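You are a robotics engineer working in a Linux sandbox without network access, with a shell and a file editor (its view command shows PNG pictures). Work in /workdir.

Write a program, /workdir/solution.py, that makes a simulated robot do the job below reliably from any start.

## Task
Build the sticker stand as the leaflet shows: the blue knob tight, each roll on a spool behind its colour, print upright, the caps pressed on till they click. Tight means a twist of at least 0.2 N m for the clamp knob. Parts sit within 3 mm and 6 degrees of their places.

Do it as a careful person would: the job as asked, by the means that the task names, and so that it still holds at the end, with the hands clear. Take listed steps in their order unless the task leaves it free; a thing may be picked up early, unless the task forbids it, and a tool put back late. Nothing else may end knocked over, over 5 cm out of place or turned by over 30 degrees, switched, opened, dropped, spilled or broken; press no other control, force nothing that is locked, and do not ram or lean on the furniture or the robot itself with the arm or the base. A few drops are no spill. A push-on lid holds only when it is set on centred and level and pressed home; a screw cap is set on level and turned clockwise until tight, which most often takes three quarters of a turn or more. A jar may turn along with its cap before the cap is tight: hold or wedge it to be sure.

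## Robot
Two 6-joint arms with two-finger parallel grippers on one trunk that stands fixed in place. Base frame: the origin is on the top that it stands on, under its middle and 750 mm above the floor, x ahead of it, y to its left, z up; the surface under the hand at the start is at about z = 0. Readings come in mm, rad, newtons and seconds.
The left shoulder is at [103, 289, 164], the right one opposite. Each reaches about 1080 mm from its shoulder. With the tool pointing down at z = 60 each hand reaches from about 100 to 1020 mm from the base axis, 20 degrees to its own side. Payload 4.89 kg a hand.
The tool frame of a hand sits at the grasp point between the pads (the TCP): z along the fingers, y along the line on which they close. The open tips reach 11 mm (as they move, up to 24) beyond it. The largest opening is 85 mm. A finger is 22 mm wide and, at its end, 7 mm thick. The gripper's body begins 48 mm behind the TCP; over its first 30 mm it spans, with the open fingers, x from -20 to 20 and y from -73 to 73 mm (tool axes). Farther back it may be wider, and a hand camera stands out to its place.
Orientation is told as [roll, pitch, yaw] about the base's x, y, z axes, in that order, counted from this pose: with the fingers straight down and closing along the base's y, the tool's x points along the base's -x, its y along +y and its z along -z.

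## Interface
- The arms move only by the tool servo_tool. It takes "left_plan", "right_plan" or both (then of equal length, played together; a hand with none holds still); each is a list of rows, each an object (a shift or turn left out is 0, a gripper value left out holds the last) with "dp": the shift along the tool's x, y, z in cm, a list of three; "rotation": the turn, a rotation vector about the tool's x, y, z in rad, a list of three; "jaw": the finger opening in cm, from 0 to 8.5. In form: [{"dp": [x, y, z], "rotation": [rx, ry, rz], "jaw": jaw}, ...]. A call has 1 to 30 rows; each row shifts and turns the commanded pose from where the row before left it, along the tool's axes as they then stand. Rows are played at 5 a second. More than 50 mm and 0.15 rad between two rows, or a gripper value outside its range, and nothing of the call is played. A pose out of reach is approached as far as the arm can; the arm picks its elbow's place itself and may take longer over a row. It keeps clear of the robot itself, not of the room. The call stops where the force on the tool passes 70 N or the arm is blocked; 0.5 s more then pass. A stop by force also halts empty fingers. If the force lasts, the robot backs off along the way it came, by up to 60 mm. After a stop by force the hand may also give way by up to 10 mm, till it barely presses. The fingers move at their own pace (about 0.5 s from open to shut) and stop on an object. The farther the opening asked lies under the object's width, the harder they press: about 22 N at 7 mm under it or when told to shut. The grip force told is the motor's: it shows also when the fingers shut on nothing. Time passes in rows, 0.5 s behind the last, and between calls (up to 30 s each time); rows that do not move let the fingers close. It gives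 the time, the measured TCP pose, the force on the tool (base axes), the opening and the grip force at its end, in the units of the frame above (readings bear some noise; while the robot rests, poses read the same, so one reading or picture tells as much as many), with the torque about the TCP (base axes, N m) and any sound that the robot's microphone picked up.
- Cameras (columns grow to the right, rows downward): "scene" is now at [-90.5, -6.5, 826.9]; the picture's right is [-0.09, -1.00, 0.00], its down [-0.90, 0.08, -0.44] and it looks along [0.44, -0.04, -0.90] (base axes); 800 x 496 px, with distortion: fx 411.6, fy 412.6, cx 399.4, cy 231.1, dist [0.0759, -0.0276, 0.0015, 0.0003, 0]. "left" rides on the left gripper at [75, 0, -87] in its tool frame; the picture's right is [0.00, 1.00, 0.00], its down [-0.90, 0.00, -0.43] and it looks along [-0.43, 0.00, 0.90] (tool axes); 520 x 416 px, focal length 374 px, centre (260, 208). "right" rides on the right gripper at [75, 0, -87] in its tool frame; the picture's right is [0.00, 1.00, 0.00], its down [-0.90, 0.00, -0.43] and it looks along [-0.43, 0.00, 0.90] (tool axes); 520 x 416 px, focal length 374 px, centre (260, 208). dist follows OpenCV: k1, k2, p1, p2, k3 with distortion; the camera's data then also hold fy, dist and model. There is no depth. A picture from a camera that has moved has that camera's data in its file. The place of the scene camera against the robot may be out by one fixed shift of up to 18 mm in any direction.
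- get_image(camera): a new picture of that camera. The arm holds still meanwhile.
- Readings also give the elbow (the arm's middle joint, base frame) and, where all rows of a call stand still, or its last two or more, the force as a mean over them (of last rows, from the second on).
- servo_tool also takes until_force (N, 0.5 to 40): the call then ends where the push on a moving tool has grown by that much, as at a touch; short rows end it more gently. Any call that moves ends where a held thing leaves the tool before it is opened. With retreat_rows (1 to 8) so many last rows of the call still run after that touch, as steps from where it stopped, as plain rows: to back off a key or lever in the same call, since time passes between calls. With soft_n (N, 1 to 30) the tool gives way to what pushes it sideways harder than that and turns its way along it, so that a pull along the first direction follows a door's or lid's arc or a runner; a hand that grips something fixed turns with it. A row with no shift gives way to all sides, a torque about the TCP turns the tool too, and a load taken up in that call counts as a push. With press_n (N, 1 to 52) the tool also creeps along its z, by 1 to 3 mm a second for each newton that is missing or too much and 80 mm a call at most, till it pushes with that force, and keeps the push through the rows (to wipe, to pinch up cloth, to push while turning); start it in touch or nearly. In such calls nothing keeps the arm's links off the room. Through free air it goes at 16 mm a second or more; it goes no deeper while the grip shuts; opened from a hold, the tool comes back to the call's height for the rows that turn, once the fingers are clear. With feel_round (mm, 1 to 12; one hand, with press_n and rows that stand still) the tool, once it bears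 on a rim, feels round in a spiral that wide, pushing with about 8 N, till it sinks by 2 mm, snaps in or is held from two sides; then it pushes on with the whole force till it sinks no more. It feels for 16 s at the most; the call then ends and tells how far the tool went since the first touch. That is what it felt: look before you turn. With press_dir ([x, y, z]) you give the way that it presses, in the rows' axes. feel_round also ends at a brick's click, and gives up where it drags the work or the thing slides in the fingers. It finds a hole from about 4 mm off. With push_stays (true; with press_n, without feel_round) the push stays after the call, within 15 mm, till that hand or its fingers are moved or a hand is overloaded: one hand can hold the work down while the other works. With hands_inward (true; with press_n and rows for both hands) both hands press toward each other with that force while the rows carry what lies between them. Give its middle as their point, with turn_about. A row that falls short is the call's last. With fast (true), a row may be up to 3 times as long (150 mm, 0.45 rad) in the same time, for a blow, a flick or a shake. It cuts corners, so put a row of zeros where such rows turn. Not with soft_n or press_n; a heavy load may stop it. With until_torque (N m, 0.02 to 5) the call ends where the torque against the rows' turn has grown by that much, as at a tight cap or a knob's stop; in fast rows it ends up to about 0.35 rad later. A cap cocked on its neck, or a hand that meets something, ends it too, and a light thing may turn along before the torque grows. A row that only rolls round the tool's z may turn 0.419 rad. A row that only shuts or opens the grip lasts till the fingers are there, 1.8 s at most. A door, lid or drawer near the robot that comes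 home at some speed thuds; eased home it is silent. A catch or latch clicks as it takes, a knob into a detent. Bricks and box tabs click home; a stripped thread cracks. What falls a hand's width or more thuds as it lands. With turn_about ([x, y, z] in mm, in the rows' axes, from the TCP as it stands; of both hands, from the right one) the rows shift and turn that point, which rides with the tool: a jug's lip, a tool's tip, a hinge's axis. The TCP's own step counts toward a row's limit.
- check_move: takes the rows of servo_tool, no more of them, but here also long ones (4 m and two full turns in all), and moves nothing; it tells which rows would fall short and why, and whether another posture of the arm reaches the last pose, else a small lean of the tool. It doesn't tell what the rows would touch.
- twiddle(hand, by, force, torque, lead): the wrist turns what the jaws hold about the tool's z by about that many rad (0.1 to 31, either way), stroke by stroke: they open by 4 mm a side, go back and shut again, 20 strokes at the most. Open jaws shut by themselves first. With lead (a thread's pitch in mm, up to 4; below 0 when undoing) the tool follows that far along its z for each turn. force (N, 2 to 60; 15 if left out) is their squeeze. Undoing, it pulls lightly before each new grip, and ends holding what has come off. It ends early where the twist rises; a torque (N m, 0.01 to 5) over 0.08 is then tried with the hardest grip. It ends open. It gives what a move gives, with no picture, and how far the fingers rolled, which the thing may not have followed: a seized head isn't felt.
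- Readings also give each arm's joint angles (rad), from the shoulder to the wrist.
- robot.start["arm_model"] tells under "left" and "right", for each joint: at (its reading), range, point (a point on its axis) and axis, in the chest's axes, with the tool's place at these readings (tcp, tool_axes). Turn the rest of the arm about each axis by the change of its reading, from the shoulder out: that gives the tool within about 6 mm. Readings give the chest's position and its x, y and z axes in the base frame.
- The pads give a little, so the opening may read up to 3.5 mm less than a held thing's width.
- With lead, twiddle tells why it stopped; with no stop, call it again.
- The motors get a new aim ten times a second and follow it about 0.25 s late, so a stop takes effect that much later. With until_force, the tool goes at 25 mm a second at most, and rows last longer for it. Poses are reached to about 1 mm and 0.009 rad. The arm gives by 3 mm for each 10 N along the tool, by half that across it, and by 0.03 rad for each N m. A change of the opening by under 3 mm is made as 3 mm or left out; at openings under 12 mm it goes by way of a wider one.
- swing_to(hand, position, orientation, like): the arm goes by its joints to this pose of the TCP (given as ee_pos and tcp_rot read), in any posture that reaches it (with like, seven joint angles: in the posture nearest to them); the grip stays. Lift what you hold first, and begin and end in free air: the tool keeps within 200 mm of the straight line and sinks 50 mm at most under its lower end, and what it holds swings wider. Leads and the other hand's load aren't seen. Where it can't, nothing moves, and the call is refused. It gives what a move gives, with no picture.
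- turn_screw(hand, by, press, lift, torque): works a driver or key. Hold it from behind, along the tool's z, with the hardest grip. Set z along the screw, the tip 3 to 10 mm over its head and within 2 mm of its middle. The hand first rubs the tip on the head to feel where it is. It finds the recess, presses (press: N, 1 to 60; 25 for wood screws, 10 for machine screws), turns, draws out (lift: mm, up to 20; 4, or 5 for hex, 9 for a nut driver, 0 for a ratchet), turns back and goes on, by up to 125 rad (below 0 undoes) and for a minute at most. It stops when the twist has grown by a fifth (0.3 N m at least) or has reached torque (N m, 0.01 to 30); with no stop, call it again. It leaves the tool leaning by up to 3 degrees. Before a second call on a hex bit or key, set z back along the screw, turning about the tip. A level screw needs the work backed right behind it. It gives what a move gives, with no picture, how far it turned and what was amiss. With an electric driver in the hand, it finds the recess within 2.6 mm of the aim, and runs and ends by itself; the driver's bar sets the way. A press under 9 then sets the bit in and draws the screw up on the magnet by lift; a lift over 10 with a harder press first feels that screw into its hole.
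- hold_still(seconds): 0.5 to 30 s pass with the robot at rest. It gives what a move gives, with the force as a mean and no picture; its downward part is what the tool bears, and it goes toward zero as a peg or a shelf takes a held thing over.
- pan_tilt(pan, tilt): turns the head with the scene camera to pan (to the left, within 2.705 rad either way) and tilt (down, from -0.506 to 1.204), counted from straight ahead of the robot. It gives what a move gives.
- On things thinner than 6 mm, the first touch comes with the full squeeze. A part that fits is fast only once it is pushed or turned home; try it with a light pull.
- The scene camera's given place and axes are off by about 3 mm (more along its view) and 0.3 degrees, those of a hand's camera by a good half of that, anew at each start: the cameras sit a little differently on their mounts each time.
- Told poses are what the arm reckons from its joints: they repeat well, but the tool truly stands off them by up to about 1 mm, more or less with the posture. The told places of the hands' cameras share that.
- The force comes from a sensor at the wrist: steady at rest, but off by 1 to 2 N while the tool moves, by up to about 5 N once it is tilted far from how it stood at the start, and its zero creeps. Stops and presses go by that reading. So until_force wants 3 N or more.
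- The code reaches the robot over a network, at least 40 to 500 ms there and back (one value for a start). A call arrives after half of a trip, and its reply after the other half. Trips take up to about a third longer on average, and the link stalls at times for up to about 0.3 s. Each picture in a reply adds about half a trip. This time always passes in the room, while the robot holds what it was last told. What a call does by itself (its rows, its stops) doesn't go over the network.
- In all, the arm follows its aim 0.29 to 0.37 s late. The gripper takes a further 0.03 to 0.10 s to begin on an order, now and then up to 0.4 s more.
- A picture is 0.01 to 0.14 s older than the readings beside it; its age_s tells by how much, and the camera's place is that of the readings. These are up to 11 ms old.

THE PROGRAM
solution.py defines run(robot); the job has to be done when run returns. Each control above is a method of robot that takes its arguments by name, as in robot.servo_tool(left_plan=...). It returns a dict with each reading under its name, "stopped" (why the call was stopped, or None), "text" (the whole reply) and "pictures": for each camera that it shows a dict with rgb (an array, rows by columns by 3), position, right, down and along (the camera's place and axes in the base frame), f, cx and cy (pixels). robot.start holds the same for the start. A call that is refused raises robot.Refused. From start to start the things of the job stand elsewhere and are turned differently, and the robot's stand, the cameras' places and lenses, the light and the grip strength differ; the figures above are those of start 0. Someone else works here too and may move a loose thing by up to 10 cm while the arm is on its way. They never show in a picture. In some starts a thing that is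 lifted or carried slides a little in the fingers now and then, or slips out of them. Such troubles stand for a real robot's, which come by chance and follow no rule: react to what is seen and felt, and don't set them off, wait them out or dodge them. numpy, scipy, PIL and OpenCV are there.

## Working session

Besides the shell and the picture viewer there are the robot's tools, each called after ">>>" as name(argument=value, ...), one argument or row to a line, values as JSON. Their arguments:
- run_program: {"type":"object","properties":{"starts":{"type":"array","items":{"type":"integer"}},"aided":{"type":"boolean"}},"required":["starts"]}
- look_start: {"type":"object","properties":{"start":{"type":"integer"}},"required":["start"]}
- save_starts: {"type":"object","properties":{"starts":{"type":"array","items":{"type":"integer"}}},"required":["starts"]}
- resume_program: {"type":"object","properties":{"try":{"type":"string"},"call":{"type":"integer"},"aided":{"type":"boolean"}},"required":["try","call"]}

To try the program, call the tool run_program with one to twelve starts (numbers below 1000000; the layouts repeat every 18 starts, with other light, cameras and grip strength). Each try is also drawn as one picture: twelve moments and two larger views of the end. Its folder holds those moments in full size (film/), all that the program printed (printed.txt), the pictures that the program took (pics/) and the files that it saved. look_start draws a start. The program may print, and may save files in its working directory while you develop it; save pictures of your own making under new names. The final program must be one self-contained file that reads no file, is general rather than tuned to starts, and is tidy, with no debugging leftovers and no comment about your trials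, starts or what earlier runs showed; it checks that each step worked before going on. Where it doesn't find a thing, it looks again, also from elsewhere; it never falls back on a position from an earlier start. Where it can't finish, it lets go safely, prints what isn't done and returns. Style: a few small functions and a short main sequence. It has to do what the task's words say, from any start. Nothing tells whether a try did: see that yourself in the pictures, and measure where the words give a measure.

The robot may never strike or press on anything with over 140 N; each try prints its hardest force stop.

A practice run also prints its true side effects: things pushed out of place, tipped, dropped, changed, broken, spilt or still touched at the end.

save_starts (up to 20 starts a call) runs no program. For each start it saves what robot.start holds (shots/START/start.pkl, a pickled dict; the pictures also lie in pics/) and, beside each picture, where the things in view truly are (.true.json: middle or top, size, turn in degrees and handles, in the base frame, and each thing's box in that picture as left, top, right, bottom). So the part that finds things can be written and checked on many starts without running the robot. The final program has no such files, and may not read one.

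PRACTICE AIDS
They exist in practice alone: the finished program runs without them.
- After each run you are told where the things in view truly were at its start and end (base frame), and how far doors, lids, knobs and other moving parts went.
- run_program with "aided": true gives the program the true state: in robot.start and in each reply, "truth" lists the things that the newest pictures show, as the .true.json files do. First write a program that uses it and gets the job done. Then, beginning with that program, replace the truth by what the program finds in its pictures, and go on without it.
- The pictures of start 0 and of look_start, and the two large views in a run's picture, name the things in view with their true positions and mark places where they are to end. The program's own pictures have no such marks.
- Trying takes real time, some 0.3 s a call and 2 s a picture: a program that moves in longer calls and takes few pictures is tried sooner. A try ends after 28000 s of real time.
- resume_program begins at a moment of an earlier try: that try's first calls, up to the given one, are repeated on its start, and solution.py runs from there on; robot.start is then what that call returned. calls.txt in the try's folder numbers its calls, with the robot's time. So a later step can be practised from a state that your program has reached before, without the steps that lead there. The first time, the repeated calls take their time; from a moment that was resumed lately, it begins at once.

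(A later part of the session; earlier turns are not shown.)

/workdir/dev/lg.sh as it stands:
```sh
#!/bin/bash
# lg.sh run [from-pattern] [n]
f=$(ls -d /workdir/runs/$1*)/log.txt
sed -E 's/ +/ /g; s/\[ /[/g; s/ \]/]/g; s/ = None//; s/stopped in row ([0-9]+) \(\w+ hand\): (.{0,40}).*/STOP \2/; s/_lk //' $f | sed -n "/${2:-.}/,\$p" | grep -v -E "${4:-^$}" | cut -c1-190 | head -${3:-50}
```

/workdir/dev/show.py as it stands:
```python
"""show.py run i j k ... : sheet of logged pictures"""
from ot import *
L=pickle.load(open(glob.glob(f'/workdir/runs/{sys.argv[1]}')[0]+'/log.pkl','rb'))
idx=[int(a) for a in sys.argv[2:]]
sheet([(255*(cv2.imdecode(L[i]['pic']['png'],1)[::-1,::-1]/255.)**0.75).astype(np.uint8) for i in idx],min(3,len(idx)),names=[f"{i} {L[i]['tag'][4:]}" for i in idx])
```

>>> run_program(
  starts=[100,101,102,103,104,105],
)

```text
start 100: the program ran to its end; ended at 499 s after 323 calls; force stops 0; side effects: none; picture: runs/021_start100/film.png
truly, at the start (base frame, mm): roll spool middle [360.0, 200.0, 32.0], turned -90.0 degrees; red sticker roll middle [365.0, -370.0, 28.0], turned -90.0 degrees; roll spool middle [235.0, 205.0, 32.0], turned -90.0 degrees; yellow sticker roll middle [274.0, -276.0, 28.0], turned 73.0 degrees; roll spool middle [300.0, 310.0, 32.0], turned -90.0 degrees; green sticker roll middle [380.0, -275.0, 28.0], turned -90.0 degrees; guide bar middle [188.0, -40.0, 34.0], turned -90.0 degrees; spindle cap middle [200.0, -275.0, 19.0], turned -90.0 degrees; spindle cap middle [280.0, -365.0, 19.0], turned -90.0 degrees; clamp knob middle [207.0, 275.0, 17.0], turned 17.0 degrees
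truly, at the end (base frame, mm): roll spool middle [360.0, 200.0, 32.0], turned -90.0 degrees; red sticker roll middle [365.0, -370.0, 28.0], turned -90.0 degrees; roll spool middle [235.0, 205.0, 32.0], turned -90.0 degrees; yellow sticker roll middle [274.0, -276.0, 28.0], turned 73.0 degrees; roll spool middle [300.0, 310.0, 32.0], turned -90.0 degrees; green sticker roll middle [380.0, -275.0, 28.0], turned -90.0 degrees; guide bar middle [264.0, -40.0, 46.0], turned -90.0 degrees; spindle cap middle [200.0, -275.0, 19.0], turned -90.0 degrees; spindle cap middle [205.0, -350.0, 19.0], turned -90.0 degrees; spindle cap middle [280.0, -365.0, 19.0], turned -90.0 degrees; clamp knob middle [207.0, 275.0, 17.0], turned 17.0 degrees; sticker stand base middle [320.0, -40.0, 45.0], turned -90.0 degrees; sticker kit board middle [295.0, -40.0, 19.0], turned -90.0 degrees
guide bar: it does not sit right
guide bar: it is not to be seen
guide bar: it is not to be seen
guide bar: it is not to be seen
guide bar: it is not to be seen
guide bar: it is not to be seen
guide bar: it is not to be seen
guide bar: it is not to be seen
Not finished: the guide bar could not be fitted.

start 101: the program ran to its end; ended at 793 s after 473 calls; force stops 0; side effects: none; picture: runs/021_start101/film.png
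truly, at the start (base frame, mm): roll spool middle [360.0, 200.0, 32.0], turned -90.0 degrees; red sticker roll middle [365.0, -370.0, 28.0], turned -90.0 degrees; roll spool middle [235.0, 205.0, 32.0], turned -90.0 degrees; yellow sticker roll middle [302.0, -267.0, 28.0], turned -64.0 degrees; roll spool middle [300.0, 310.0, 32.0], turned -90.0 degrees; green sticker roll middle [380.0, -275.0, 28.0], turned -90.0 degrees; guide bar middle [188.0, -40.0, 34.0], turned -90.0 degrees; spindle cap middle [200.0, -275.0, 19.0], turned -90.0 degrees; spindle cap middle [205.0, -350.0, 19.0], turned -90.0 degrees; spindle cap middle [280.0, -365.0, 19.0], turned -90.0 degrees; clamp knob middle [200.0, 295.0, 17.0], turned -90.0 degrees; leaflet middle [549.0, -53.0, 133.0], turned -89.0 degrees; sticker stand base middle [320.0, -40.0, 45.0], turned -90.0 degrees; sticker kit board middle [295.0, -40.0, 19.0], turned -90.0 degrees
truly, at the end (base frame, mm): roll spool middle [355.0, -140.0, 47.0], turned -90.0 degrees; red sticker roll middle [354.0, 60.0, 47.0], turned -90.0 degrees; roll spool middle [355.0, -41.0, 47.0], turned -90.0 degrees; yellow sticker roll middle [355.0, -41.0, 47.0], turned -64.0 degrees; roll spool middle [355.0, 60.0, 47.0], turned -90.0 degrees; green sticker roll middle [355.0, -141.0, 47.0], turned -90.0 degrees; guide bar middle [264.0, -40.0, 46.0], turned -90.0 degrees; spindle cap middle [354.0, 60.0, 81.0], turned -90.0 degrees; spindle cap middle [354.0, -40.0, 81.0], turned -68.0 degrees; spindle cap middle [355.0, -140.0, 81.0], turned -71.0 degrees; clamp knob middle [264.0, -41.0, 41.0], turned 27.0 degrees; sticker stand base middle [319.0, -41.0, 45.0], turned -90.0 degrees; sticker kit board middle [295.0, -40.0,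 19.0], turned -90.0 degrees; leaflet middle [549.0, -53.0, 133.0], turned -89.0 degrees
cap: it is not where it was
cap: it does not sit right
cap: there is no way to grip it
cap: there is no way to grip it
cap: there is no way to grip it
cap: there is no way to grip it
cap: it is not to be seen
cap: there is no way to grip it
cap: there is no way to grip it
Not finished: the cap could not be fitted.

start 102: the program ran to its end; ended at 606 s after 348 calls; force stops 0; side effects: none; picture: runs/021_start102/film.png
truly, at the start (base frame, mm): roll spool middle [360.0, 150.0, 32.0], turned -90.0 degrees; red sticker roll middle [365.0, -420.0, 28.0], turned -90.0 degrees; roll spool middle [235.0, 155.0, 32.0], turned -90.0 degrees; yellow sticker roll middle [285.0, -325.0, 28.0], turned -90.0 degrees; roll spool middle [300.0, 260.0, 32.0], turned -90.0 degrees; green sticker roll middle [380.0, -325.0, 28.0], turned -90.0 degrees; guide bar middle [188.0, -90.0, 34.0], turned -90.0 degrees; spindle cap middle [200.0, -325.0, 19.0], turned -90.0 degrees; clamp knob middle [200.0, 245.0, 17.0], turned -90.0 degrees
truly, at the end (base frame, mm): roll spool middle [355.0, -190.0, 47.0], turned -90.0 degrees; red sticker roll middle [354.0, 9.0, 47.0], turned -90.0 degrees; roll spool middle [355.0, -90.0, 47.0], turned -90.0 degrees; yellow sticker roll middle [355.0, -91.0, 47.0], turned -90.0 degrees; roll spool middle [355.0, 10.0, 47.0], turned -90.0 degrees; green sticker roll middle [355.0, -191.0, 47.0], turned -90.0 degrees; guide bar middle [265.0, -90.0, 46.0], turned -90.0 degrees; spindle cap middle [355.0, 10.0, 81.0], turned -102.0 degrees; spindle cap middle [355.0, -190.0, 81.0], turned -136.0 degrees; spindle cap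 middle [355.0, -90.0, 81.0], turned -90.0 degrees; clamp knob middle [265.0, -90.0, 41.0], turned -143.0 degrees; sticker stand base middle [320.0, -90.0, 45.0], turned -90.0 degrees; sticker kit board middle [295.0, -90.0, 19.0], turned -90.0 degrees; leaflet middle [545.0, -90.0, 133.0], turned -90.0 degrees
The sticker stand is built.

start 103: the program ran to its end; ended at 608 s after 394 calls; force stops 0; side effects: none; picture: runs/021_start103/film.png
truly, at the start (base frame, mm): roll spool middle [374.0, 152.0, 32.0], turned -99.0 degrees; red sticker roll middle [365.0, -420.0, 28.0], turned -90.0 degrees; roll spool middle [235.0, 155.0, 32.0], turned -90.0 degrees; yellow sticker roll middle [285.0, -325.0, 28.0], turned -90.0 degrees; roll spool middle [300.0, 260.0, 32.0], turned -90.0 degrees; green sticker roll middle [380.0, -325.0, 28.0], turned -90.0 degrees; guide bar middle [188.0, -90.0, 34.0], turned -90.0 degrees; spindle cap middle [200.0, -325.0, 19.0], turned -90.0 degrees; clamp knob middle [200.0, 245.0, 17.0], turned -90.0 degrees; leaflet middle [547.0, 10.0, 133.0], turned -90.0 degrees
truly, at the end (base frame, mm): roll spool middle [355.0, -190.0, 47.0], turned -100.0 degrees; red sticker roll middle [354.0, 10.0, 47.0], turned -90.0 degrees; roll spool middle [355.0, -90.0, 47.0], turned -84.0 degrees; yellow sticker roll middle [354.0, -90.0, 47.0], turned -90.0 degrees; roll spool middle [354.0, 9.0, 47.0], turned -90.0 degrees; green sticker roll middle [355.0, -190.0, 47.0], turned -90.0 degrees; guide bar middle [264.0, -90.0, 46.0], turned -90.0 degrees; spindle cap middle [354.0, 10.0, 81.0], turned -90.0 degrees; spindle cap middle [355.0, -190.0, 81.0], turned 43.0 degrees; spindle cap middle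 [355.0, -90.0, 81.0], turned -90.0 degrees; clamp knob middle [265.0, -90.0, 41.0], turned -115.0 degrees; sticker stand base middle [320.0, -90.0, 45.0], turned -90.0 degrees; sticker kit board middle [295.0, -90.0, 19.0], turned -90.0 degrees; leaflet middle [547.0, 10.0, 133.0], turned -90.0 degrees
yellow roll: it slipped out of the fingers
The sticker stand is built.

start 104: the program ran to its end; ended at 636 s after 342 calls; force stops 0; side effects: none; picture: runs/021_start104/film.png
truly, at the start (base frame, mm): roll spool middle [360.0, 250.0, 32.0], turned -90.0 degrees; red sticker roll middle [365.0, -320.0, 28.0], turned -90.0 degrees; roll spool middle [235.0, 255.0, 32.0], turned -90.0 degrees; yellow sticker roll middle [285.0, -225.0, 28.0], turned -90.0 degrees; roll spool middle [300.0, 360.0, 32.0], turned -90.0 degrees; green sticker roll middle [380.0, -225.0, 28.0], turned -90.0 degrees; guide bar middle [188.0, 10.0, 34.0], turned -90.0 degrees; spindle cap middle [200.0, -225.0, 19.0], turned -90.0 degrees; spindle cap middle [205.0, -300.0, 19.0], turned -90.0 degrees; spindle cap middle [280.0, -315.0, 19.0], turned -90.0 degrees; leaflet middle [545.0, 10.0, 133.0], turned -90.0 degrees; sticker stand base middle [320.0, 10.0, 45.0], turned -90.0 degrees; sticker kit board middle [295.0, 10.0, 19.0], turned -90.0 degrees
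truly, at the end (base frame, mm): roll spool middle [356.0, -91.0, 47.0], turned -90.0 degrees; red sticker roll middle [356.0, 110.0, 47.0], turned -90.0 degrees; roll spool middle [356.0, 10.0, 47.0], turned -90.0 degrees; yellow sticker roll middle [356.0, 10.0, 47.0], turned -90.0 degrees; roll spool middle [355.0, 110.0, 47.0], turned -97.0 degrees; green sticker roll middle [356.0, -90.0, 47.0], turned -90.0 degrees; guide bar middle [265.0, 9.0, 46.0], turned -90.0 degrees; spindle cap middle [355.0, 110.0, 81.0], turned -90.0 degrees; spindle cap middle [355.0, -90.0, 81.0], turned -90.0 degrees; spindle cap middle [355.0, 10.0, 81.0], turned -90.0 degrees; clamp knob middle [265.0, 9.0, 41.0], turned 57.0 degrees; sticker stand base middle [320.0, 10.0, 45.0], turned -90.0 degrees; sticker kit board middle [295.0, 10.0, 19.0], turned -90.0 degrees; leaflet middle [545.0, 10.0, 133.0], turned -90.0 degrees
spool: it is not where it was
The sticker stand is built.

start 105: the program ran to its end; ended at 574 s after 413 calls; force stops 0; side effects: none; picture: runs/021_start105/film.png
truly, at the start (base frame, mm): roll spool middle [360.0, 150.0, 32.0], turned -90.0 degrees; red sticker roll middle [370.0, -436.0, 28.0], turned -2.0 degrees; roll spool middle [235.0, 155.0, 32.0], turned -90.0 degrees; yellow sticker roll middle [285.0, -325.0, 28.0], turned -90.0 degrees; roll spool middle [300.0, 260.0, 32.0], turned -90.0 degrees; green sticker roll middle [380.0, -325.0, 28.0], turned -90.0 degrees; guide bar middle [188.0, -90.0, 34.0], turned -90.0 degrees; spindle cap middle [200.0, -325.0, 19.0], turned -90.0 degrees; spindle cap middle [289.0, -414.0, 19.0], turned 52.0 degrees; clamp knob middle [194.0, 237.0, 17.0], turned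 -4.0 degrees
truly, at the end (base frame, mm): roll spool middle [355.0, -190.0, 47.0], turned -90.0 degrees; red sticker roll middle [246.0, 208.0, 36.0], turned 136.0 degrees; roll spool middle [355.0, -90.0, 47.0], turned -90.0 degrees; yellow sticker roll middle [285.0, -325.0, 28.0], turned -90.0 degrees; roll spool middle [355.0, 10.0, 47.0], turned -90.0 degrees; green sticker roll middle [380.0, -325.0, 28.0], turned -90.0 degrees; guide bar middle [264.0, -91.0, 46.0], turned -90.0 degrees; spindle cap middle [200.0, -325.0, 19.0], turned -90.0 degrees; spindle cap middle [205.0, -400.0, 19.0], turned -90.0 degrees; spindle cap middle [289.0, -414.0, 19.0], turned 52.0 degrees; clamp knob middle [265.0, -90.0, 41.0], turned -34.0 degrees; sticker kit board middle [295.0, -90.0, 19.0], turned -90.0 degrees; sticker stand base middle [320.0, -90.0, 45.0], turned -90.0 degrees; leaflet middle [545.0, -90.0, 133.0], turned -90.0 degrees
red roll: it has to be stood up and gripped anew
red roll: it has to be stood up and gripped anew
red roll: it has to be stood up and gripped anew
Not finished: the arm did not get to its aim.
```

```bash
cd /workdir; dev/lg.sh 021_start100 . 60; echo ------; dev/lg.sh 021_start101 "FIT cap" 90 "unreach"
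```

```text
[2.2] l go [370 170 350 0 0 0] -> [369.7 169.9 349.9 0. 0. 0.] f [0.2, 0.0, -0.3] w 85.2 
[4.8] l go [270 115 670 0 0 0] -> [269.5 115.2 670.3 0. 0. 0.] f [-0.1, -0.6, 0.3] w 85.2 
[7.5] r go [370 -170 350 0 0 0] -> [369. -169.6 349.7 -0. -0. -0.] f [-0.2, -1.0, 0.3] w 85.2 
[8.4] r jaw 85 -> [369.3 -170.1 349.8 0. -0. -0.] f [0.1, -0.5, 0.0] w 85.2 
[10.1] r go [300. 0. 280. 0. 0.45 -0.] -> [299. 0.2 280.4 -0.01 0.44 0.01] f [0.5, 0.4, 0.4] w 85.2 
look 0 calibrate
 mount [0.78 -0.03 -0.32]
[11.5] r go [300. 0. 280. 0. 0.45 -0.] -> [299.3 -0.3 280.3 -0. 0.44 0.] f [1.0, 0.4, 0.4] w 85.2 
look 1 find_stand
[12.6] r go [300. 0. 280. 0. 0.45 -0.] -> [299.3 -0.3 280.3 -0. 0.44 -0.01] f [0.7, 0.5, 0.2] w 85.2 
look 2 survey
 survey [270 0] spool[235 206 5] guide[188 -40 10]
[17.7] r go [300. 270. 280. 0. 0.45 -0.] -> [299.8 270.2 280. 0. 0.45 -0.] f [0.5, 0.5, 0.3] w 85.2 
look 3 survey
 survey [270 270] spool[300 310 6] clamp[206 275 3] spool[360 199 6] spool[234 204 6] guide[188 -40 10]
[23.4] r go [300. -270. 280. 0. 0.45 -0.] -> [298.9 -270.7 278.4 0. 0.45 0.] f [1.0, 1.2, 0.1] w 85.2 
look 4 survey
 survey [270 -270] yello[274 -277 11] red r[364 -370 11] green[380 -276 8] cap[200 -276 11] cap[280 -367 6] cap[205 -351 7] spool[300 310 6] clamp[206 275 3] spool[360 199 6] spool[234 204 6
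[28.1] r go [230. -40.29 280. 0. 0.45 -0.] -> [230. -40.6 279.9 -0. 0.44 0.] f [0.7, 0.8, 0.3] w 85.2 
look 5 survey
 survey [200. -40.29] guide[188 -41 9] yello[274 -276 8] cap[199 -276 7] spool[236 199 12] red r[364 -370 11] green[380 -276 8] cap[280 -367 6] cap[205 -351 7] spool[300 310 6] clamp[206 275
[34.3] r go [187.84 -40.61 135. 0. -0. 1.57] -> [188.4 -40.4 135.2 0. -0. 1.57] f [0.1, -0.1, -0.1] w 85.2 
look 6 pick
 follow guide bar OK [187.28 -39.94 8.25] tilt 0.0 yaw -0.2 d [-0.56 0.68 -0.67] score 0.74
[36.2] r go [187.28 -39.94 135. 0. 0. 1.57] -> [187.4 -40.3 135.3 0. -0. 1.56] f [0.2, 0.0, 0.0] w 85.2 
[37.3] r jaw 46 -> [187.4 -40.3 135.2 0. -0. 1.56] f [0.1, -0.1, 0.0] w 46.0 
[41.9] r probe [187.28 -39.94 35.25 0. 0. 1.57] ('step', 10) = False -> [187.7 -39.9 35. -0. -0. 1.56] f [0.0, -0.3, 0.4] w 46.0 
look 7 pick
 follow guide bar OK [187.65 -40.22 8.42] tilt 0.0 yaw -0.1 d [0.38 -0.28 0.17] score 0.76
[43.2] r jaw 0 -> [187.5 -40.1 35.3 -0. -0. 1.56] f [-0.2, -0.6, 0.2] w 22.0 
[44.2] r go [187.28 -39.94 81.54 0. 0. 1.57] 25 -> [187.1 -40.6 80.6 -0. -0. 1.56] f [0.4, 0.0, -2.6] w 22.0 
[45.7] r go [264.59 -40.35 81.54 -0. -0. 1.56] 25 -> [265. -40. 81.5 -0.01 0. 1.56] f [0.1, 0.2, -2.7] w 22.0 
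[46.5] r go [264.59 -40.35 75.54 -0. -0. 1.56] 15 -> [265.3 -40.1 75.6 -0. -0. 1.56] f [0.2, -0.3, -2.4] w 22.0 
look 8 look_at_stand
 stand [319.22 -40.57 1.38] tilt 0.0 yaw -0.1 score 0.69
 follow guide bar OK [264.76 -40.27 48.8] tilt 0.0 yaw -0.2 d [0.05 -0.17 0.04] score 0.77
[48.1] r go [264.12 -40.17 73.22 -0. -0. 1.57] -> [264. -40.1 72.8 -0. -0. 1.56] f [0.3, 0.0, -2.4] w 22.0 
[51.9] r probe [264.09 -40.15 44.52 -0. -0. 1.56] ('step', 2) = True -> [264.4 -39.9 47.3 -0.01 0. 1.56] f [0.2, -0.4, -2.2] w 22.0 STOP the force on the tool changed by as much
look 9 lower
 follow guide bar OK [263.96 -39.14 21.14] tilt 0.0 yaw -0.2 d [0.02 0.85 0.55] score 0.77
[53.7] r jaw 46 -> [264.5 -39.8 47.5 -0. -0. 1.56] f [0.3, -0.4, 0.3] w 45.6 
[54.9] r go [263.86 -40.22 135. -0. -0. 1.56] -> [263.8 -40.1 135. -0. -0. 1.56] f [0.4, 0.1, -0.5] w 45.6 
[56.0] r jaw 85 -> [263.9 -40. 134.9 -0. -0. 1.56] f [0.1, -0.2, -0.2] w 85.2 
[56.8] r go [264.22 -40.47 150. 0. 0. 1.57] -> [263.9 -40.2 149.6 0. -0. 1.57] f [0.2, -0.1, -0.4] w 85.2 
look 10 look_at_stand
 stand [319.34 -40.37 0.33] tilt 0.0 yaw -0.1 score 0.94
 follow guide bar OK [263.82 -41.22 23.97] tilt 1.9 yaw -0.2 d [-0.52 -0.96 -0.37] score 0.71
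== FIT guide bar (-55, 0, 20) RAISED
PRINT guide bar: it does not sit right
[58.0] r jaw 85 -> [264. -40.2 149.5 0. -0. 1.57] f [0.4, -0.3, -0.4] w 85.2 
[58.8] r go [264.12 -40.39 149.88 0. -0. 1.57] -> [264. -40.2 149.5 0. -0. 1.57] f [0.2, -0.1, -0.2] w 85.2 
[59.7] r jaw 85 -> [264. -40.2 149.5 0. -0. 1.57] f [0.4, 0.0, 0.0] w 85.2 
[63.0] r go [300. 0. 280. 0. 0.45 -0.] -> [300.3 0.2 280.2 0. 0.44 0.] f [0.7, 0.6, -0.1] w 85.2 
look 11 find_stand
[66.5] r go [264.55 -40.69 150. 0. 0. 1.57] -> [264.5 -40.4 150.3 0. 0. 1.57] f [0.8, 0.1, 0.2] w 85.2 
look 12 look_at_stand
 stand [319.31 -40.77 0.59] tilt 0.0 yaw -0.2 score 0.94
 follow guide bar OK [263.91 -41.8 23.45] tilt 0.0 yaw -0.2 d [-0.4 -1.18 -1.15] score 0.60
[70.1] r go [293.9 -40.2 280. 0. 0.45 -0.] -> [294. -40.6 279.8 -0. 0.45 -0.] f [0.7, 1.1, -0.3] w 85.2 
look 13 survey
------
== FIT cap (35, 100, 71) None
[515.4] l go [309.94 -330. 280. 0. 0.45 0.] -> [309.7 -329.8 280.5 -0. 0.44 -0.] f [-0.9, 0.7, 0.9] w 84.6 
look 61 survey
 survey [279.94 -330.] cap[206 -350 10] cap[280 -365 6]
[518.6] l go [280.21 -365.01 135. -0. -0. 0.] -> [279.8 -365.4 136.4 -0. 0.01 0.] f [-0.8, 0.1, 0.6] w 84.6 
look 62 pick
 follow cap OK [280.17 -365.11 7.11] tilt 0.0 yaw 0.0 d [-0.04 -0.1 0.73] score 0.69
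[520.1] l go [280.17 -365.11 135. 0. -0. 0.] -> [279.9 -365.2 135.2 0. -0. 0.] f [-0.5, 0.5, 0.2] w 84.6 
[521.2] l jaw 44 -> [279.9 -365.2 135.1 0. -0. 0.] f [-0.5, 0.2, 0.3] w 44.9 
[526.0] l probe [280.17 -365.11 34.11 0. -0. 0.] ('step', 10) = False -> [280.1 -365.9 34.2 0. -0. 0.] f [-0.8, 0.5, 0.9] w 44.9 
look 63 pick
 follow cap LOST [279.84 -368.13 7.63] tilt 1.3 yaw 0.0 d [-0.34 -3.02 0.52] score 0.03
== FIT cap (35, 0, 71) RAISED
PRINT cap: it is not where it was
[527.1] l jaw 44 -> [280.1 -365.9 34.3 0. -0. 0.] f [-0.9, 0.5, 0.8] w 44.9 
[528.4] l go [280.17 -365.11 135. 0. -0. 0.] -> [280.1 -364.9 134.8 -0. -0. 0.] f [-0.4, 0.0, 0.9] w 44.9 
[529.5] l jaw 85 -> [280.1 -365. 134.9 -0. -0. 0.] f [-0.6, 0.0, 0.7] w 84.6 
[532.3] l go [300. 0. 280. 0. 0.45 0.] -> [299.3 -0.1 279.3 -0.01 0.44 0.] f [-0.6, -0.7, 1.8] w 84.6 
look 64 find_stand
[534.0] l go [353.66 -39.85 150. 0. 0. 0.] -> [354. -39.9 150.4 0. 0. -0.] f [-0.5, -0.3, 0.7] w 84.6 
look 65 look_at_stand
 stand [319. -39.85 -0.67] tilt 0.0 yaw 0.0 score 0.84
 follow cap LOST [348.37 -39.73 65.77] tilt 2.7 yaw 0.0 d [-5.64 0.11 -8.56] score 0.39
[536.9] l go [310.1 -330. 280. 0. 0.45 0.] -> [309.9 -329.3 279.2 0. 0.44 -0.] f [-0.2, 0.4, 1.1] w 84.6 
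look 66 survey
 survey [280.1 -330.] cap[205 -350 10] cap[226 -400 6]
[543.6] l go [205.09 -349.79 135. -0. 0. -0.39] -> [205.7 -349.5 134.3 0. -0. -0.39] f [-0.3, -0.4, 0.5] w 84.6 
look 67 pick
 follow cap OK [204.56 -349.47 7.68] tilt 0.0 yaw -22.5 d [-0.52 0.33 -2.59] score 0.62
[545.3] l go [204.56 -349.47 135. -0. -0. -0.39] -> [204.5 -349.5 134.7 0. -0. -0.39] f [-0.2, 0.3, 0.5] w 84.6 
[546.4] l jaw 44 -> [204.5 -349.5 134.6 0. -0. -0.39] f [0.1, 0.3, 0.8] w 44.9 
[551.1] l probe [204.56 -349.47 34.68 -0. -0. -0.39] ('step', 10) = False -> [205.1 -349.6 34.1 0. -0. -0.39] f [-0.7, 0.2, 1.4] w 44.9 
look 68 pick
 follow cap OK [204.8 -349.49 7.76] tilt 0.0 yaw -22.5 d [0.24 -0.02 0.08] score 0.69
[552.6] l jaw 0 -> [205. -349.8 34.9 0. -0. -0.39] f [0.6, 0.3, 2.9] w 21.1 
[554.1] l go [204.56 -349.47 121.47 -0. -0. -0.39] 25 -> [204.9 -349.8 121.2 0. -0. -0.39] f [-0.4, 0.0, 1.0] w 21.1 
[557.6] l go [354.3 -39.86 121.47 0. -0. 0.] 25 -> [353.6 -39.6 121.3 0. 0. 0.] f [-1.3, -0.4, 1.3] w 21.1 
[558.5] l go [354.3 -39.86 115.47 0. -0. 0.] 15 -> [354.8 -39.9 115.9 0. 0. 0.] f [-0.9, 0.4, 1.1] w 21.1 
look 69 look_at_stand
 stand [319.09 -39.91 0.71] tilt 0.0 yaw -0.0 score 0.88
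 follow cap OK [355.22 -39.89 88.16] tilt 0.0 yaw -0.1 d [0.81 0.09 -0.78] score 0.63
[559.9] l go [353.66 -40. 114.63 -0. 0. 0.] -> [353.8 -40. 115. 0. 0. 0.] f [-0.2, 0.1, 1.1] w 21.1 
[562.7] l probe [353.7 -40. 95.37 -0. 0. 0.] ('step', 2) = True -> [353.8 -39.8 99. 0. 0. 0.] f [0.4, -0.3, 0.8] w 21.1 STOP the force on the tool changed by as much
look 70 lower
 follow cap OK [354.19 -39.91 70.82] tilt 0.0 yaw -0.1 d [0.04 0.02 -0.16] score 0.57
[567.6] l press 45 -> [354. -39.9 97.4 0. -0. 0.] f [1.7, 0.9, 2.3] w 21.1 
[568.7] l jaw 44 -> [353. -40. 97.4 0. -0. 0.] f [-0.3, -0.1, 1.0] w 44.5 
[569.6] l go [353.85 -39.9 135. 0. -0. 0.] -> [353.4 -40. 135.1 0. -0. 0.] f [-0.8, -0.6, 0.2] w 44.5 
[570.7] l jaw 85 -> [353.3 -40. 134.8 0. -0. 0.] f [-0.9, -0.6, -0.2] w 85.0 
[571.6] l go [354.09 -39.92 150. 0. 0. 0.] -> [354.3 -39.9 149.8 -0. 0.01 0.] f [-0.2, 0.2, 0.8] w 85.0 
look 71 look_at_stand
 stand [318.96 -40. -0.46] tilt 0.0 yaw -0.0 score 0.83
 follow cap OK [354.21 -39.96 69.78] tilt 0.0 yaw -0.0 d [0.26 0.04 -4.76] score 0.56
== FIT cap (35, 0, 71) None
[574.6] l go [256.24 -330. 280. 0. 0.45 0.] -> [256.5 -330.1 279.4 0. 0.45 0.] f [-0.5, 0.8, 1.6] w 85.0 
look 72 survey
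 survey [226.24 -330.] cap[226 -400 6]
[577.9] l go [226.34 -400.1 135. -0. -0. -0.39] -> [226.4 -400.3 133.9 -0. 0. -0.39] f [-0.7, 0.2, 1.0] w 85.0 
look 73 pick
 follow cap OK [226.2 -399.51 6.32] tilt 0.0 yaw -22.5 d [-0.14 0.6 0.63] score 0.64
[579.5] l go [226.2 -399.51 135. -0. -0. -0.39] -> [226.5 -399.3 134.2 -0. 0. -0.39] f [-0.3, 0.9, 1.1] w 85.0 
[581.2] l jaw 44 -> [226.5 -399.3 134.1 -0. 0. -0.39] f [-0.1, 1.3, 1.3] w 44.5 
[585.9] l probe [226.2 -399.51 33.32 -0. -0. -0.39] ('step', 10) = False -> [226.1 -399.3 33.2 -0. 0. -0.39] f [-1.1, -0.2, 1.4] w 44.5 
look 74 pick
 follow cap OK [226.62 -399.47 7.7] tilt 0.0 yaw -22.5 d [0.42 0.03 1.37] score 0.67
[587.3] l jaw 0 -> [226.2 -399.5 35.4 0. 0. -0.39] f [-0.3, -1.2, 4.6] w 21.1 
[588.8] l go [226.2 -399.51 122.24 -0. -0. -0.39] 25 -> [226.1 -399.6 122.1 0. 0.01 -0.39] f [0.3, 0.0, -0.2] w 21.1 
[591.9] l go [353.58 -140. 122.24 0. 0. 0.] 25 -> [354. -140. 123.2 0. 0.01 -0.] f [-0.9, -0.9, 0.8] w 21.1 
[592.8] l go [353.58 -140. 116.24 0. 0. 0.] 15 -> [353.7 -140.1 116.4 0. -0. 0.01] f [-0.5, -0.2, 1.1] w 21.1 
look 75 look_at_stand
 stand [319.97 -40.02 -0.16] tilt 0.0 yaw -0.0 score 0.85
 follow cap OK [355.15 -140.16 88.26] tilt 0.0 yaw 0.2 d [0.49 0.08 -0.56] score 0.67
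[594.2] l go [353.91 -140.16 114.1 0. -0. 0.] -> [354.8 -140. 114.2 0. -0. 0.] f [-1.0, -0.2, 0.7] w 21.1 
[596.9] l probe [354.17 -140.11 95.03 0. -0. 0.] ('step', 2) = True -> [354.2 -140. 99.4 0. -0. 0.] f [-0.8, 1.1, 2.2] w 21.1 STOP the force on the tool changed by as much
look 76 lower
 follow cap OK [355.98 -140.26 70.28] tilt 0.0 yaw 0.2 d [0.62 -0.03 -0.68] score 0.63
[601.9] l press 45 -> [354.2 -139.9 97.4 0. 0. 0.] f [-4.5, 1.0, 4.3] w 21.1 
[603.4] l jaw 44 -> [354.2 -139.9 97.3 0. -0. 0.] f [-1.2, 0.1, 0.8] w 44.5 
[604.2] l go [354.2 -139.98 135. 0. 0. 0.] -> [354.9 -140.3 133.5 0. -0. 0.] f [-0.9, 0.2, 1.1] w 44.5 
[606.0] l jaw 85 -> [355. -140.4 133.3 0. 0. 0.] f [-0.3, 0.5, 0.7] w 85.0 
[606.9] l go [354.91 -140.04 150. 0. 0. 0.] -> [354.9 -140.4 149.5 -0. -0. -0.] f [-1.1, 0.6, 0.0] w 85.0 
look 77 look_at_stand
 stand [319.51 -40.4 -0.13] tilt 0.0 yaw 0.1 score 0.86
 follow cap LOST [354.43 -140.2 70.73] tilt 0.2 yaw 0.1 d [-0.18 0.17 -4.14] score 0.46
== FIT cap (35, -100, 71) RAISED
PRINT cap: it does not sit right
[608.0] l jaw 85 -> [354.9 -140.4 149.2 -0. -0. -0.] f [-0.8, 0.6, 0.4] w 85.0 
[608.9] l go [354.9 -140.15 149.85 -0. -0. -0.] -> [354.9 -140.4 149.3 -0. -0. -0.] f [-1.1, 0.5, 0.4] w 85.0 
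[609.8] l jaw 85 -> [354.9 -140.4 149.3 -0. -0. -0.] f [-1.0, 0.4, 0.3] w 85.0 
[611.6] l go [300. 0. 280. 0. 0.45 0.] -> [300.2 0.1 279.3 -0. 0.44 -0.] f [-0.7, -0.4, 1.8] w 85.0 
```

```bash
cd /workdir; dev/lg.sh 021_start105 "FIT spool (35, 100" 120 "unreach"; cat runs/021_start105/printed.txt
```

```text
== FIT spool (35, 100, 23) None
[378.9] r go [300. 0. 280. 0. 0.45 -0.] -> [300.6 0.1 280. 0. 0.44 0.] f [-0.2, 0.6, -1.2] w 84.7 
look 35 survey
 survey [270 0] cap[199 -323 10] yello[284 -325 10] green[379 -325 9] cap[204 -400 8] cap[288 -414 7]
[383.8] r go [300. 270. 280. 0. 0.45 -0.] -> [299.3 270.8 279. -0. 0.45 0.] f [-0.4, 1.6, -1.1] w 84.7 
look 36 survey
 survey [270 270] cap[199 -323 10] yello[284 -325 10] green[379 -325 9] cap[204 -400 8] cap[288 -414 7]
[389.3] r go [300. -270. 280. 0. 0.45 -0.] -> [300.2 -269.9 280.8 0. 0.45 -0.] f [-0.5, 1.3, -0.6] w 84.7 
look 37 survey
 survey [270 -270] yello[284 -325 10] green[379 -325 8] cap[288 -414 7] cap[204 -400 7] cap[198 -325 6]
[395.5] r go [200. 150. 280. 0. 0.45 -0.] -> [199.2 150.1 278.5 -0. 0.45 0.] f [-0.4, 0.5, -0.7] w 84.7 
look 38 survey
 survey [170 150] yello[284 -325 10] green[379 -325 8] cap[288 -414 7] cap[204 -400 7] cap[198 -325 6]
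[399.8] r go [200. -150. 280. 0. 0.45 -0.] -> [199.9 -149.7 279.9 0. 0.45 0.] f [-0.3, 0.9, -0.5] w 84.7 
look 39 survey
 survey [170 -150] cap[204 -400 8] cap[199 -324 10] yello[284 -325 10] green[379 -325 8] cap[288 -414 7]
[406.0] r go [360.9 358.48 280. 0. 0.45 -0.8] -> [360.4 359. 278.5 -0. 0.44 -0.8] f [-0.2, 0.8, -0.8] w 84.7 
look 40 survey
 survey [340 380] cap[204 -400 8] cap[199 -324 10] yello[284 -325 10] green[379 -325 8] cap[288 -414 7]
[412.5] r go [370. -380. 280. 0. 0.45 -0.] -> [370.6 -379.8 279.8 0. 0.45 -0.] f [-0.3, 1.0, -1.3] w 84.7 
look 41 survey
 survey [340 -380] yello[284 -325 9] red r[369 -436 10] green[379 -324 7] cap[288 -414 8] cap[200 -325 9] cap[204 -400 7]
[417.1] r go [370 -170 350 0 0 0] -> [369.5 -169.6 349.7 -0.01 0. 0.] f [0.7, -0.3, -1.1] w 84.7 
[419.8] r go [270 -115 670 0 0 0] -> [270. -114. 669.7 -0. -0. -0.] f [0.4, -0.4, -1.1] w 84.7 
[422.4] l go [370 170 350 0 0 0] -> [370.5 170. 349.9 -0. 0. -0.] f [0.8, 0.6, 0.3] w 85.2 
[423.5] l jaw 85 -> [370.4 170. 349.1 -0. -0. -0.] f [0.4, 0.4, 0.8] w 85.2 
[425.5] l go [300. 0. 280. 0. 0.45 0.] -> [299.9 -0.7 279. 0. 0.44 0.] f [0.7, 1.4, -0.6] w 85.2 
look 42 calibrate
 mount [0.64 2.17 -0.14]
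[429.3] l go [360.9 -308.48 280. 0. 0.45 0.8] -> [361.1 -309.1 279.8 0. 0.45 0.8] f [0.5, 1.2, 0.3] w 85.2 
look 43 survey
 survey [340. -330.] yello[285 -325 9] green[380 -325 9] red r[370 -436 9] cap[201 -325 11] cap[290 -414 9] cap[206 -400 11]
[439.1] l go [343.46 -436.88 135. 0. -0.25 0.05] -> [343.5 -436.8 135.5 0. -0.25 0.04] f [0.8, 0.4, 0.9] w 85.2 
look 44 pick
 follow red roll OK [369.01 -436.4 9.47] tilt 0.0 yaw -0.0 d [-1.4 -0.77 0.05] score 0.91
[446.1] l go [342.39 -440.67 135. -0. -0.25 0.16] -> [343.1 -440.7 134.9 -0. -0.25 0.16] f [0.5, 0.7, 0.5] w 85.2 
[447.4] l jaw 78 -> [343.3 -440.6 135. -0. -0.25 0.16] f [0.4, 0.6, 0.6] w 78.5 
[452.2] l probe [366.61 -436.78 38.91 -0. -0.25 0.16] ('step', 10) = False -> [367. -436.5 38.8 0. -0.25 0.16] f [0.9, 0.4, 1.4] w 78.5 
look 45 pick
 follow red roll OK [369.2 -436.48 9.23] tilt 0.0 yaw -0.0 d [0.19 -0.09 -0.23] score 0.83
[454.8] l jaw 0 -> [366.7 -436.6 39.6 0. -0.25 0.16] f [0.3, 0.2, 1.2] w 55.9 
== FIT red roll (35, 100, 27) RAISED
PRINT red roll: it has to be stood up and gripped anew
[466.1] l probe [366.61 -436.78 10. -0. -0.25 0.16] = True -> [366.7 -436.6 39.6 0. -0.25 0.16] f [0.5, -0.1, 2.0] w 55.9 STOP the force on the tool changed by as much
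[467.3] l jaw 78 -> [366.7 -436.6 39.5 0. -0.25 0.16] f [0.5, 0.1, 1.3] w 78.0 
[469.1] l go [342.56 -440.64 135. -0. -0.25 0.16] -> [343.2 -440.8 135. 0. -0.25 0.16] f [0.1, 0.6, 1.2] w 78.0 
[470.1] l jaw 85 -> [343.1 -440.9 134.9 0. -0.25 0.16] f [0.1, 0.5, 1.2] w 85.2 
[473.6] l go [300. 0. 280. 0. 0.45 0.] -> [299.4 -0.1 279.5 -0.01 0.44 0.] f [0.6, 0.5, -0.1] w 85.2 
look 46 find_stand
[475.7] l go [354.7 9.69 150. 0. 0. 0.] -> [354. 10.3 150.6 0.01 0.01 0.] f [0.7, 0.7, 0.6] w 85.2 
look 47 look_at_stand
 stand [320. -90.61 0.34] tilt 0.0 yaw 0.0 score 0.97
 follow red roll LOST [357.19 5.6 31.89] tilt 2.9 yaw 0.1 d [2.24 -3.81 0.55] score 0.19
[479.4] l go [360.9 -308.48 280. 0. 0.45 0.8] -> [360.3 -309. 279.9 0. 0.44 0.8] f [0.3, 0.6, 0.5] w 85.2 
look 48 survey
 survey [340. -330.] yello[285 -325 9] green[380 -325 8] red r[370 -436 9] cap[201 -325 11] cap[289 -414 10] cap[206 -400 11]
[494.3] l go [342.89 -436. 135. 0. -0.25 -0.] -> [342.8 -435.9 135.6 0. -0.25 0.] f [0.8, 0.5, 1.1] w 85.2 
look 49 pick
 follow red roll OK [368.8 -436.39 9.24] tilt 0.0 yaw -0.0 d [-1.28 -0.34 0.68] score 0.93
[500.9] l go [341.94 -433.53 135. 0. -0.25 -0.11] -> [342.3 -433.5 135. -0.01 -0.25 -0.11] f [0.4, -0.1, 0.5] w 85.2 
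[502.1] l jaw 78 -> [342.4 -433.5 135.2 -0.01 -0.25 -0.11] f [0.4, 0.2, 0.4] w 78.0 
[507.0] l probe [366.39 -436.13 38.68 0. -0.25 -0.11] ('step', 10) = False -> [366.5 -436. 39.5 0. -0.25 -0.11] f [0.2, 0.2, 0.6] w 78.0 
look 50 pick
 follow red roll OK [368.67 -436.29 8.69] tilt 0.0 yaw -0.0 d [-0.14 0.1 -0.54] score 0.88
[509.3] l jaw 0 -> [366.3 -436. 39.7 0. -0.25 -0.11] f [1.6, 0.5, 3.5] w 55.2 
== FIT red roll (35, 100, 27) RAISED
PRINT red roll: it has to be stood up and gripped anew
[511.7] l go [366.39 -436.13 160. 0. -0.25 -0.11] 25 -> [366.3 -436.5 160.5 0. -0.25 -0.11] f [0.9, 0.4, -0.1] w 55.2 
[517.4] l go [332.49 159.36 160. 0. -0.25 0.] 25 -> [331.2 159.6 158.9 0. -0.25 0.] f [0.6, 0.1, 0.4] w 55.2 
[519.6] l go [332.49 159.36 64.38 0. -0.25 0.] 15 -> [332.3 159.1 64.5 0. -0.25 0.] f [0.2, 0.3, 0.9] w 55.2 
[522.1] l probe [332.49 159.36 27.38 0. -0.25 0.] ('step', 4) = True -> [332.6 158.8 39.2 0. -0.26 0.] f [0.3, 0.5, 1.5] w 55.2 STOP the force on the tool changed by as much
[523.3] l probe [332.47 159.33 10. 0. -0.25 0.] = True -> [332.6 158.8 39.2 0. -0.26 0.] f [1.1, 0.2, 1.7] w 55.2 STOP the force on the tool changed by as much
[524.6] l jaw 78 -> [332.6 158.8 39.1 0. -0.26 0.] f [0.7, 0.7, 1.0] w 78.5 
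[526.0] l go [307.93 159.31 135. 0. -0.25 0.] -> [307.2 159.7 134.6 -0. -0.25 0.] f [0.7, 0.3, 0.8] w 78.5 
[527.5] l jaw 85 -> [307.3 159.6 134.6 -0. -0.25 -0.] f [1.0, 0.7, 0.8] w 85.2 
[529.7] l go [300. 0. 280. 0. 0.45 0.] -> [300.4 -0.2 280.4 -0. 0.44 -0.] f [0.7, 1.4, 0.0] w 85.2 
look 51 find_stand
[531.8] l go [354.44 9.38 150. 0. 0. 0.] -> [354.5 9.8 151. 0. 0. 0.] f [0.4, 0.5, 1.2] w 85.2 
look 52 look_at_stand
 stand [320.1 -90.52 0.23] tilt 0.0 yaw 0.0 score 0.97
 follow red roll LOST [353.49 6.76 36.3] tilt 2.4 yaw -0.0 d [-1.57 -2.73 5.07] score 0.15
[534.4] l go [362.6 158.8 280. 0. 0.45 0.] -> [362.1 158.9 280.3 -0. 0.44 0.01] f [0.6, 1.2, -0.4] w 85.2 
look 53 survey
 survey [332.6 158.8] red r[336 159 48]t177 yello[285 -325 9] green[380 -325 8] cap[201 -325 11] cap[289 -414 10] cap[206 -400 11]
[541.1] l go [276.41 157.66 135. 0. -0.5 0.02] -> [276.8 158.3 134.6 0. -0.5 0.02] f [1.2, 0.6, 1.1] w 85.2 
look 54 pick
 follow red roll OK [334.73 158.95 48.94] tilt 179.8 yaw 179.6 d [-0.85 -0.14 0.45] score 0.90
[543.7] l go [277.63 149.09 135. -0. -0.5 0.17] -> [277.5 148.7 135. 0. -0.5 0.17] f [1.1, 1.0, 0.4] w 85.2 
[545.0] l jaw 78 -> [277.6 149. 135.1 0. -0.5 0.17] f [1.0, 0.7, 0.5] w 78.5 
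[550.3] l probe [330.06 158.21 37.59 -0. -0.5 0.17] ('step', 10) = False -> [330.2 157.9 37.2 0. -0.5 0.17] f [0.6, 0.2, 1.2] w 78.5 
look 55 pick
 follow red roll OK [334.9 158.92 48.52] tilt 179.9 yaw 178.2 d [0.17 -0.03 -0.42] score 0.81
[552.7] l jaw 0 -> [330. 157.9 37.5 0. -0.5 0.17] f [0.3, 1.2, 2.6] w 55.7 
== FIT red roll (35, 100, 27) RAISED
PRINT red roll: it has to be stood up and gripped anew
[558.1] l go [330.06 158.21 160. -0. -0.5 0.17] 25 -> [329.7 158.4 159.6 0. -0.5 0.17] f [0.7, 0.6, 0.4] w 55.2 
[563.6] l go [238.72 203.14 160. 0. 1.05 -2.36] 25 -> [238.6 203.2 160. 0. 1.05 -2.36] f [2.1, 0.4, 0.3] w 55.2 
[565.8] l go [238.72 203.14 66.62 0. 1.05 -2.36] 15 -> [238.8 202.7 66.7 0. 1.05 -2.35] f [1.7, 0.1, 1.1] w 55.2 
[568.3] l probe [238.72 203.14 29.62 0. 1.05 -2.36] ('step', 4) = True -> [238.4 202.9 42.8 -0. 1.05 -2.35] f [1.5, 0.2, 2.0] w 55.2 STOP the force on the tool changed by as much
[569.5] l probe [238.73 203.09 10. 0. 1.05 -2.36] = True -> [238.5 203. 42.1 -0. 1.05 -2.35] f [1.5, 0.7, 0.6] w 54.7 STOP the force on the tool changed by as much
[570.7] l jaw 78 -> [238.5 203. 42.2 -0. 1.05 -2.35] f [1.6, 0.5, 1.1] w 78.0 
[574.1] l go [159.01 123.35 106.8 0. 1.05 -2.36] = RAISED -> [202.8 167. 71.3 -0. 1.05 -2.35] f [1.6, 0.9, 0.5] w 78.0 left hand out of reach, approached as far as the arm can: row 1 (row 1:
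PRINT Not finished: the arm did not get to its aim.
red roll: it has to be stood up and gripped anew
red roll: it has to be stood up and gripped anew
red roll: it has to be stood up and gripped anew
Not finished: the arm did not get to its aim.
```

```bash
cd /workdir/dev; python3 show.py 021_start100 9 10 12 && cp /tmp/m.png /tmp/m1.png; python3 show.py 021_start101 71 77 79 && cp /tmp/m.png /tmp/m2.png; python3 -c "
import cv2,numpy as np
a,b=cv2.imread('/tmp/m1.png'),cv2.imread('/tmp/m2.png'); cv2.imwrite('/tmp/m.png',np.vstack([a,b]))"; cd ..; grep -n "unreach" runs/021_start105/log.txt | sed -n 1,40p | cut -c1-120
```

```text
189:  unreachable [370.   380.   280.     0.     0.45  -0.  ]
203:  unreachable [ 370.   -330.    280.      0.      0.45    0.  ]
207:  unreachable [ 370.41 -435.63   43.42    0.      0.     -0.  ]
208:  unreachable [ 370.41 -435.63   43.42    0.      0.      0.39]
209:  unreachable [ 370.41 -435.63   43.42   -0.      0.     -0.39]
210:  unreachable [ 370.41 -435.63   43.42    0.      0.      0.79]
211:  unreachable [ 370.41 -435.63   43.42   -0.      0.     -0.79]
212:  unreachable [ 370.41 -435.63   43.42   -0.     -0.     -2.75]
213:  unreachable [ 370.41 -435.63   43.42   -0.     -0.     -2.36]
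214:  unreachable [ 370.41 -435.63   43.42   -0.     -0.     -3.14]
215:  unreachable [ 370.41 -435.63   43.42    0.     -0.      2.36]
216:  unreachable [ 370.41 -435.63   43.42    0.     -0.     -3.53]
217:  unreachable [ 370.41 -435.63   43.42   -0.      0.     -1.18]
218:  unreachable [ 370.41 -435.63   43.42    0.      0.      1.18]
219:  unreachable [ 370.41 -435.63   43.42    0.     -0.      1.57]
220:  unreachable [ 370.41 -435.63   43.42   -0.      0.     -1.57]
221:  unreachable [ 370.41 -435.63   43.42    0.     -0.      1.96]
222:  unreachable [ 370.41 -435.63   43.42   -0.     -0.     -1.96]
223:  unreachable [ 370.41 -435.63   39.17   -0.      0.      0.05]
224:  unreachable [ 370.41 -435.63   39.17    0.     -0.     -0.35]
225:  unreachable [ 370.41 -435.63   39.17   -0.      0.      0.44]
226:  unreachable [ 370.41 -435.63   39.17   -0.      0.     -0.74]
227:  unreachable [ 372.83 -435.52   38.86   -0.      0.25    0.05]
231:  unreachable [ 369.01 -436.4    43.47    0.      0.     -0.  ]
232:  unreachable [ 369.01 -436.4    43.47    0.      0.      0.39]
233:  unreachable [ 369.01 -436.4    43.47   -0.      0.     -0.39]
234:  unreachable [ 369.01 -436.4    43.47    0.      0.      0.79]
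235:  unreachable [ 369.01 -436.4    43.47   -0.      0.     -0.79]
236:  unreachable [ 369.01 -436.4    43.47   -0.     -0.     -2.75]
237:  unreachable [ 369.01 -436.4    43.47   -0.     -0.     -2.36]
238:  unreachable [ 369.01 -436.4    43.47   -0.     -0.     -3.14]
239:  unreachable [ 369.01 -436.4    43.47    0.     -0.      2.36]
240:  unreachable [ 369.01 -436.4    43.47   -0.      0.     -1.18]
241:  unreachable [ 369.01 -436.4    43.47    0.     -0.     -3.53]
242:  unreachable [ 369.01 -436.4    43.47    0.      0.      1.18]
243:  unreachable [ 369.01 -436.4    43.47    0.     -0.      1.57]
244:  unreachable [ 369.01 -436.4    43.47   -0.      0.     -1.57]
245:  unreachable [ 369.01 -436.4    43.47    0.     -0.      1.96]
246:  unreachable [ 369.01 -436.4    43.47   -0.     -0.     -1.96]
247:  unreachable [ 369.01 -436.4    39.22    0.      0.      0.16]
```

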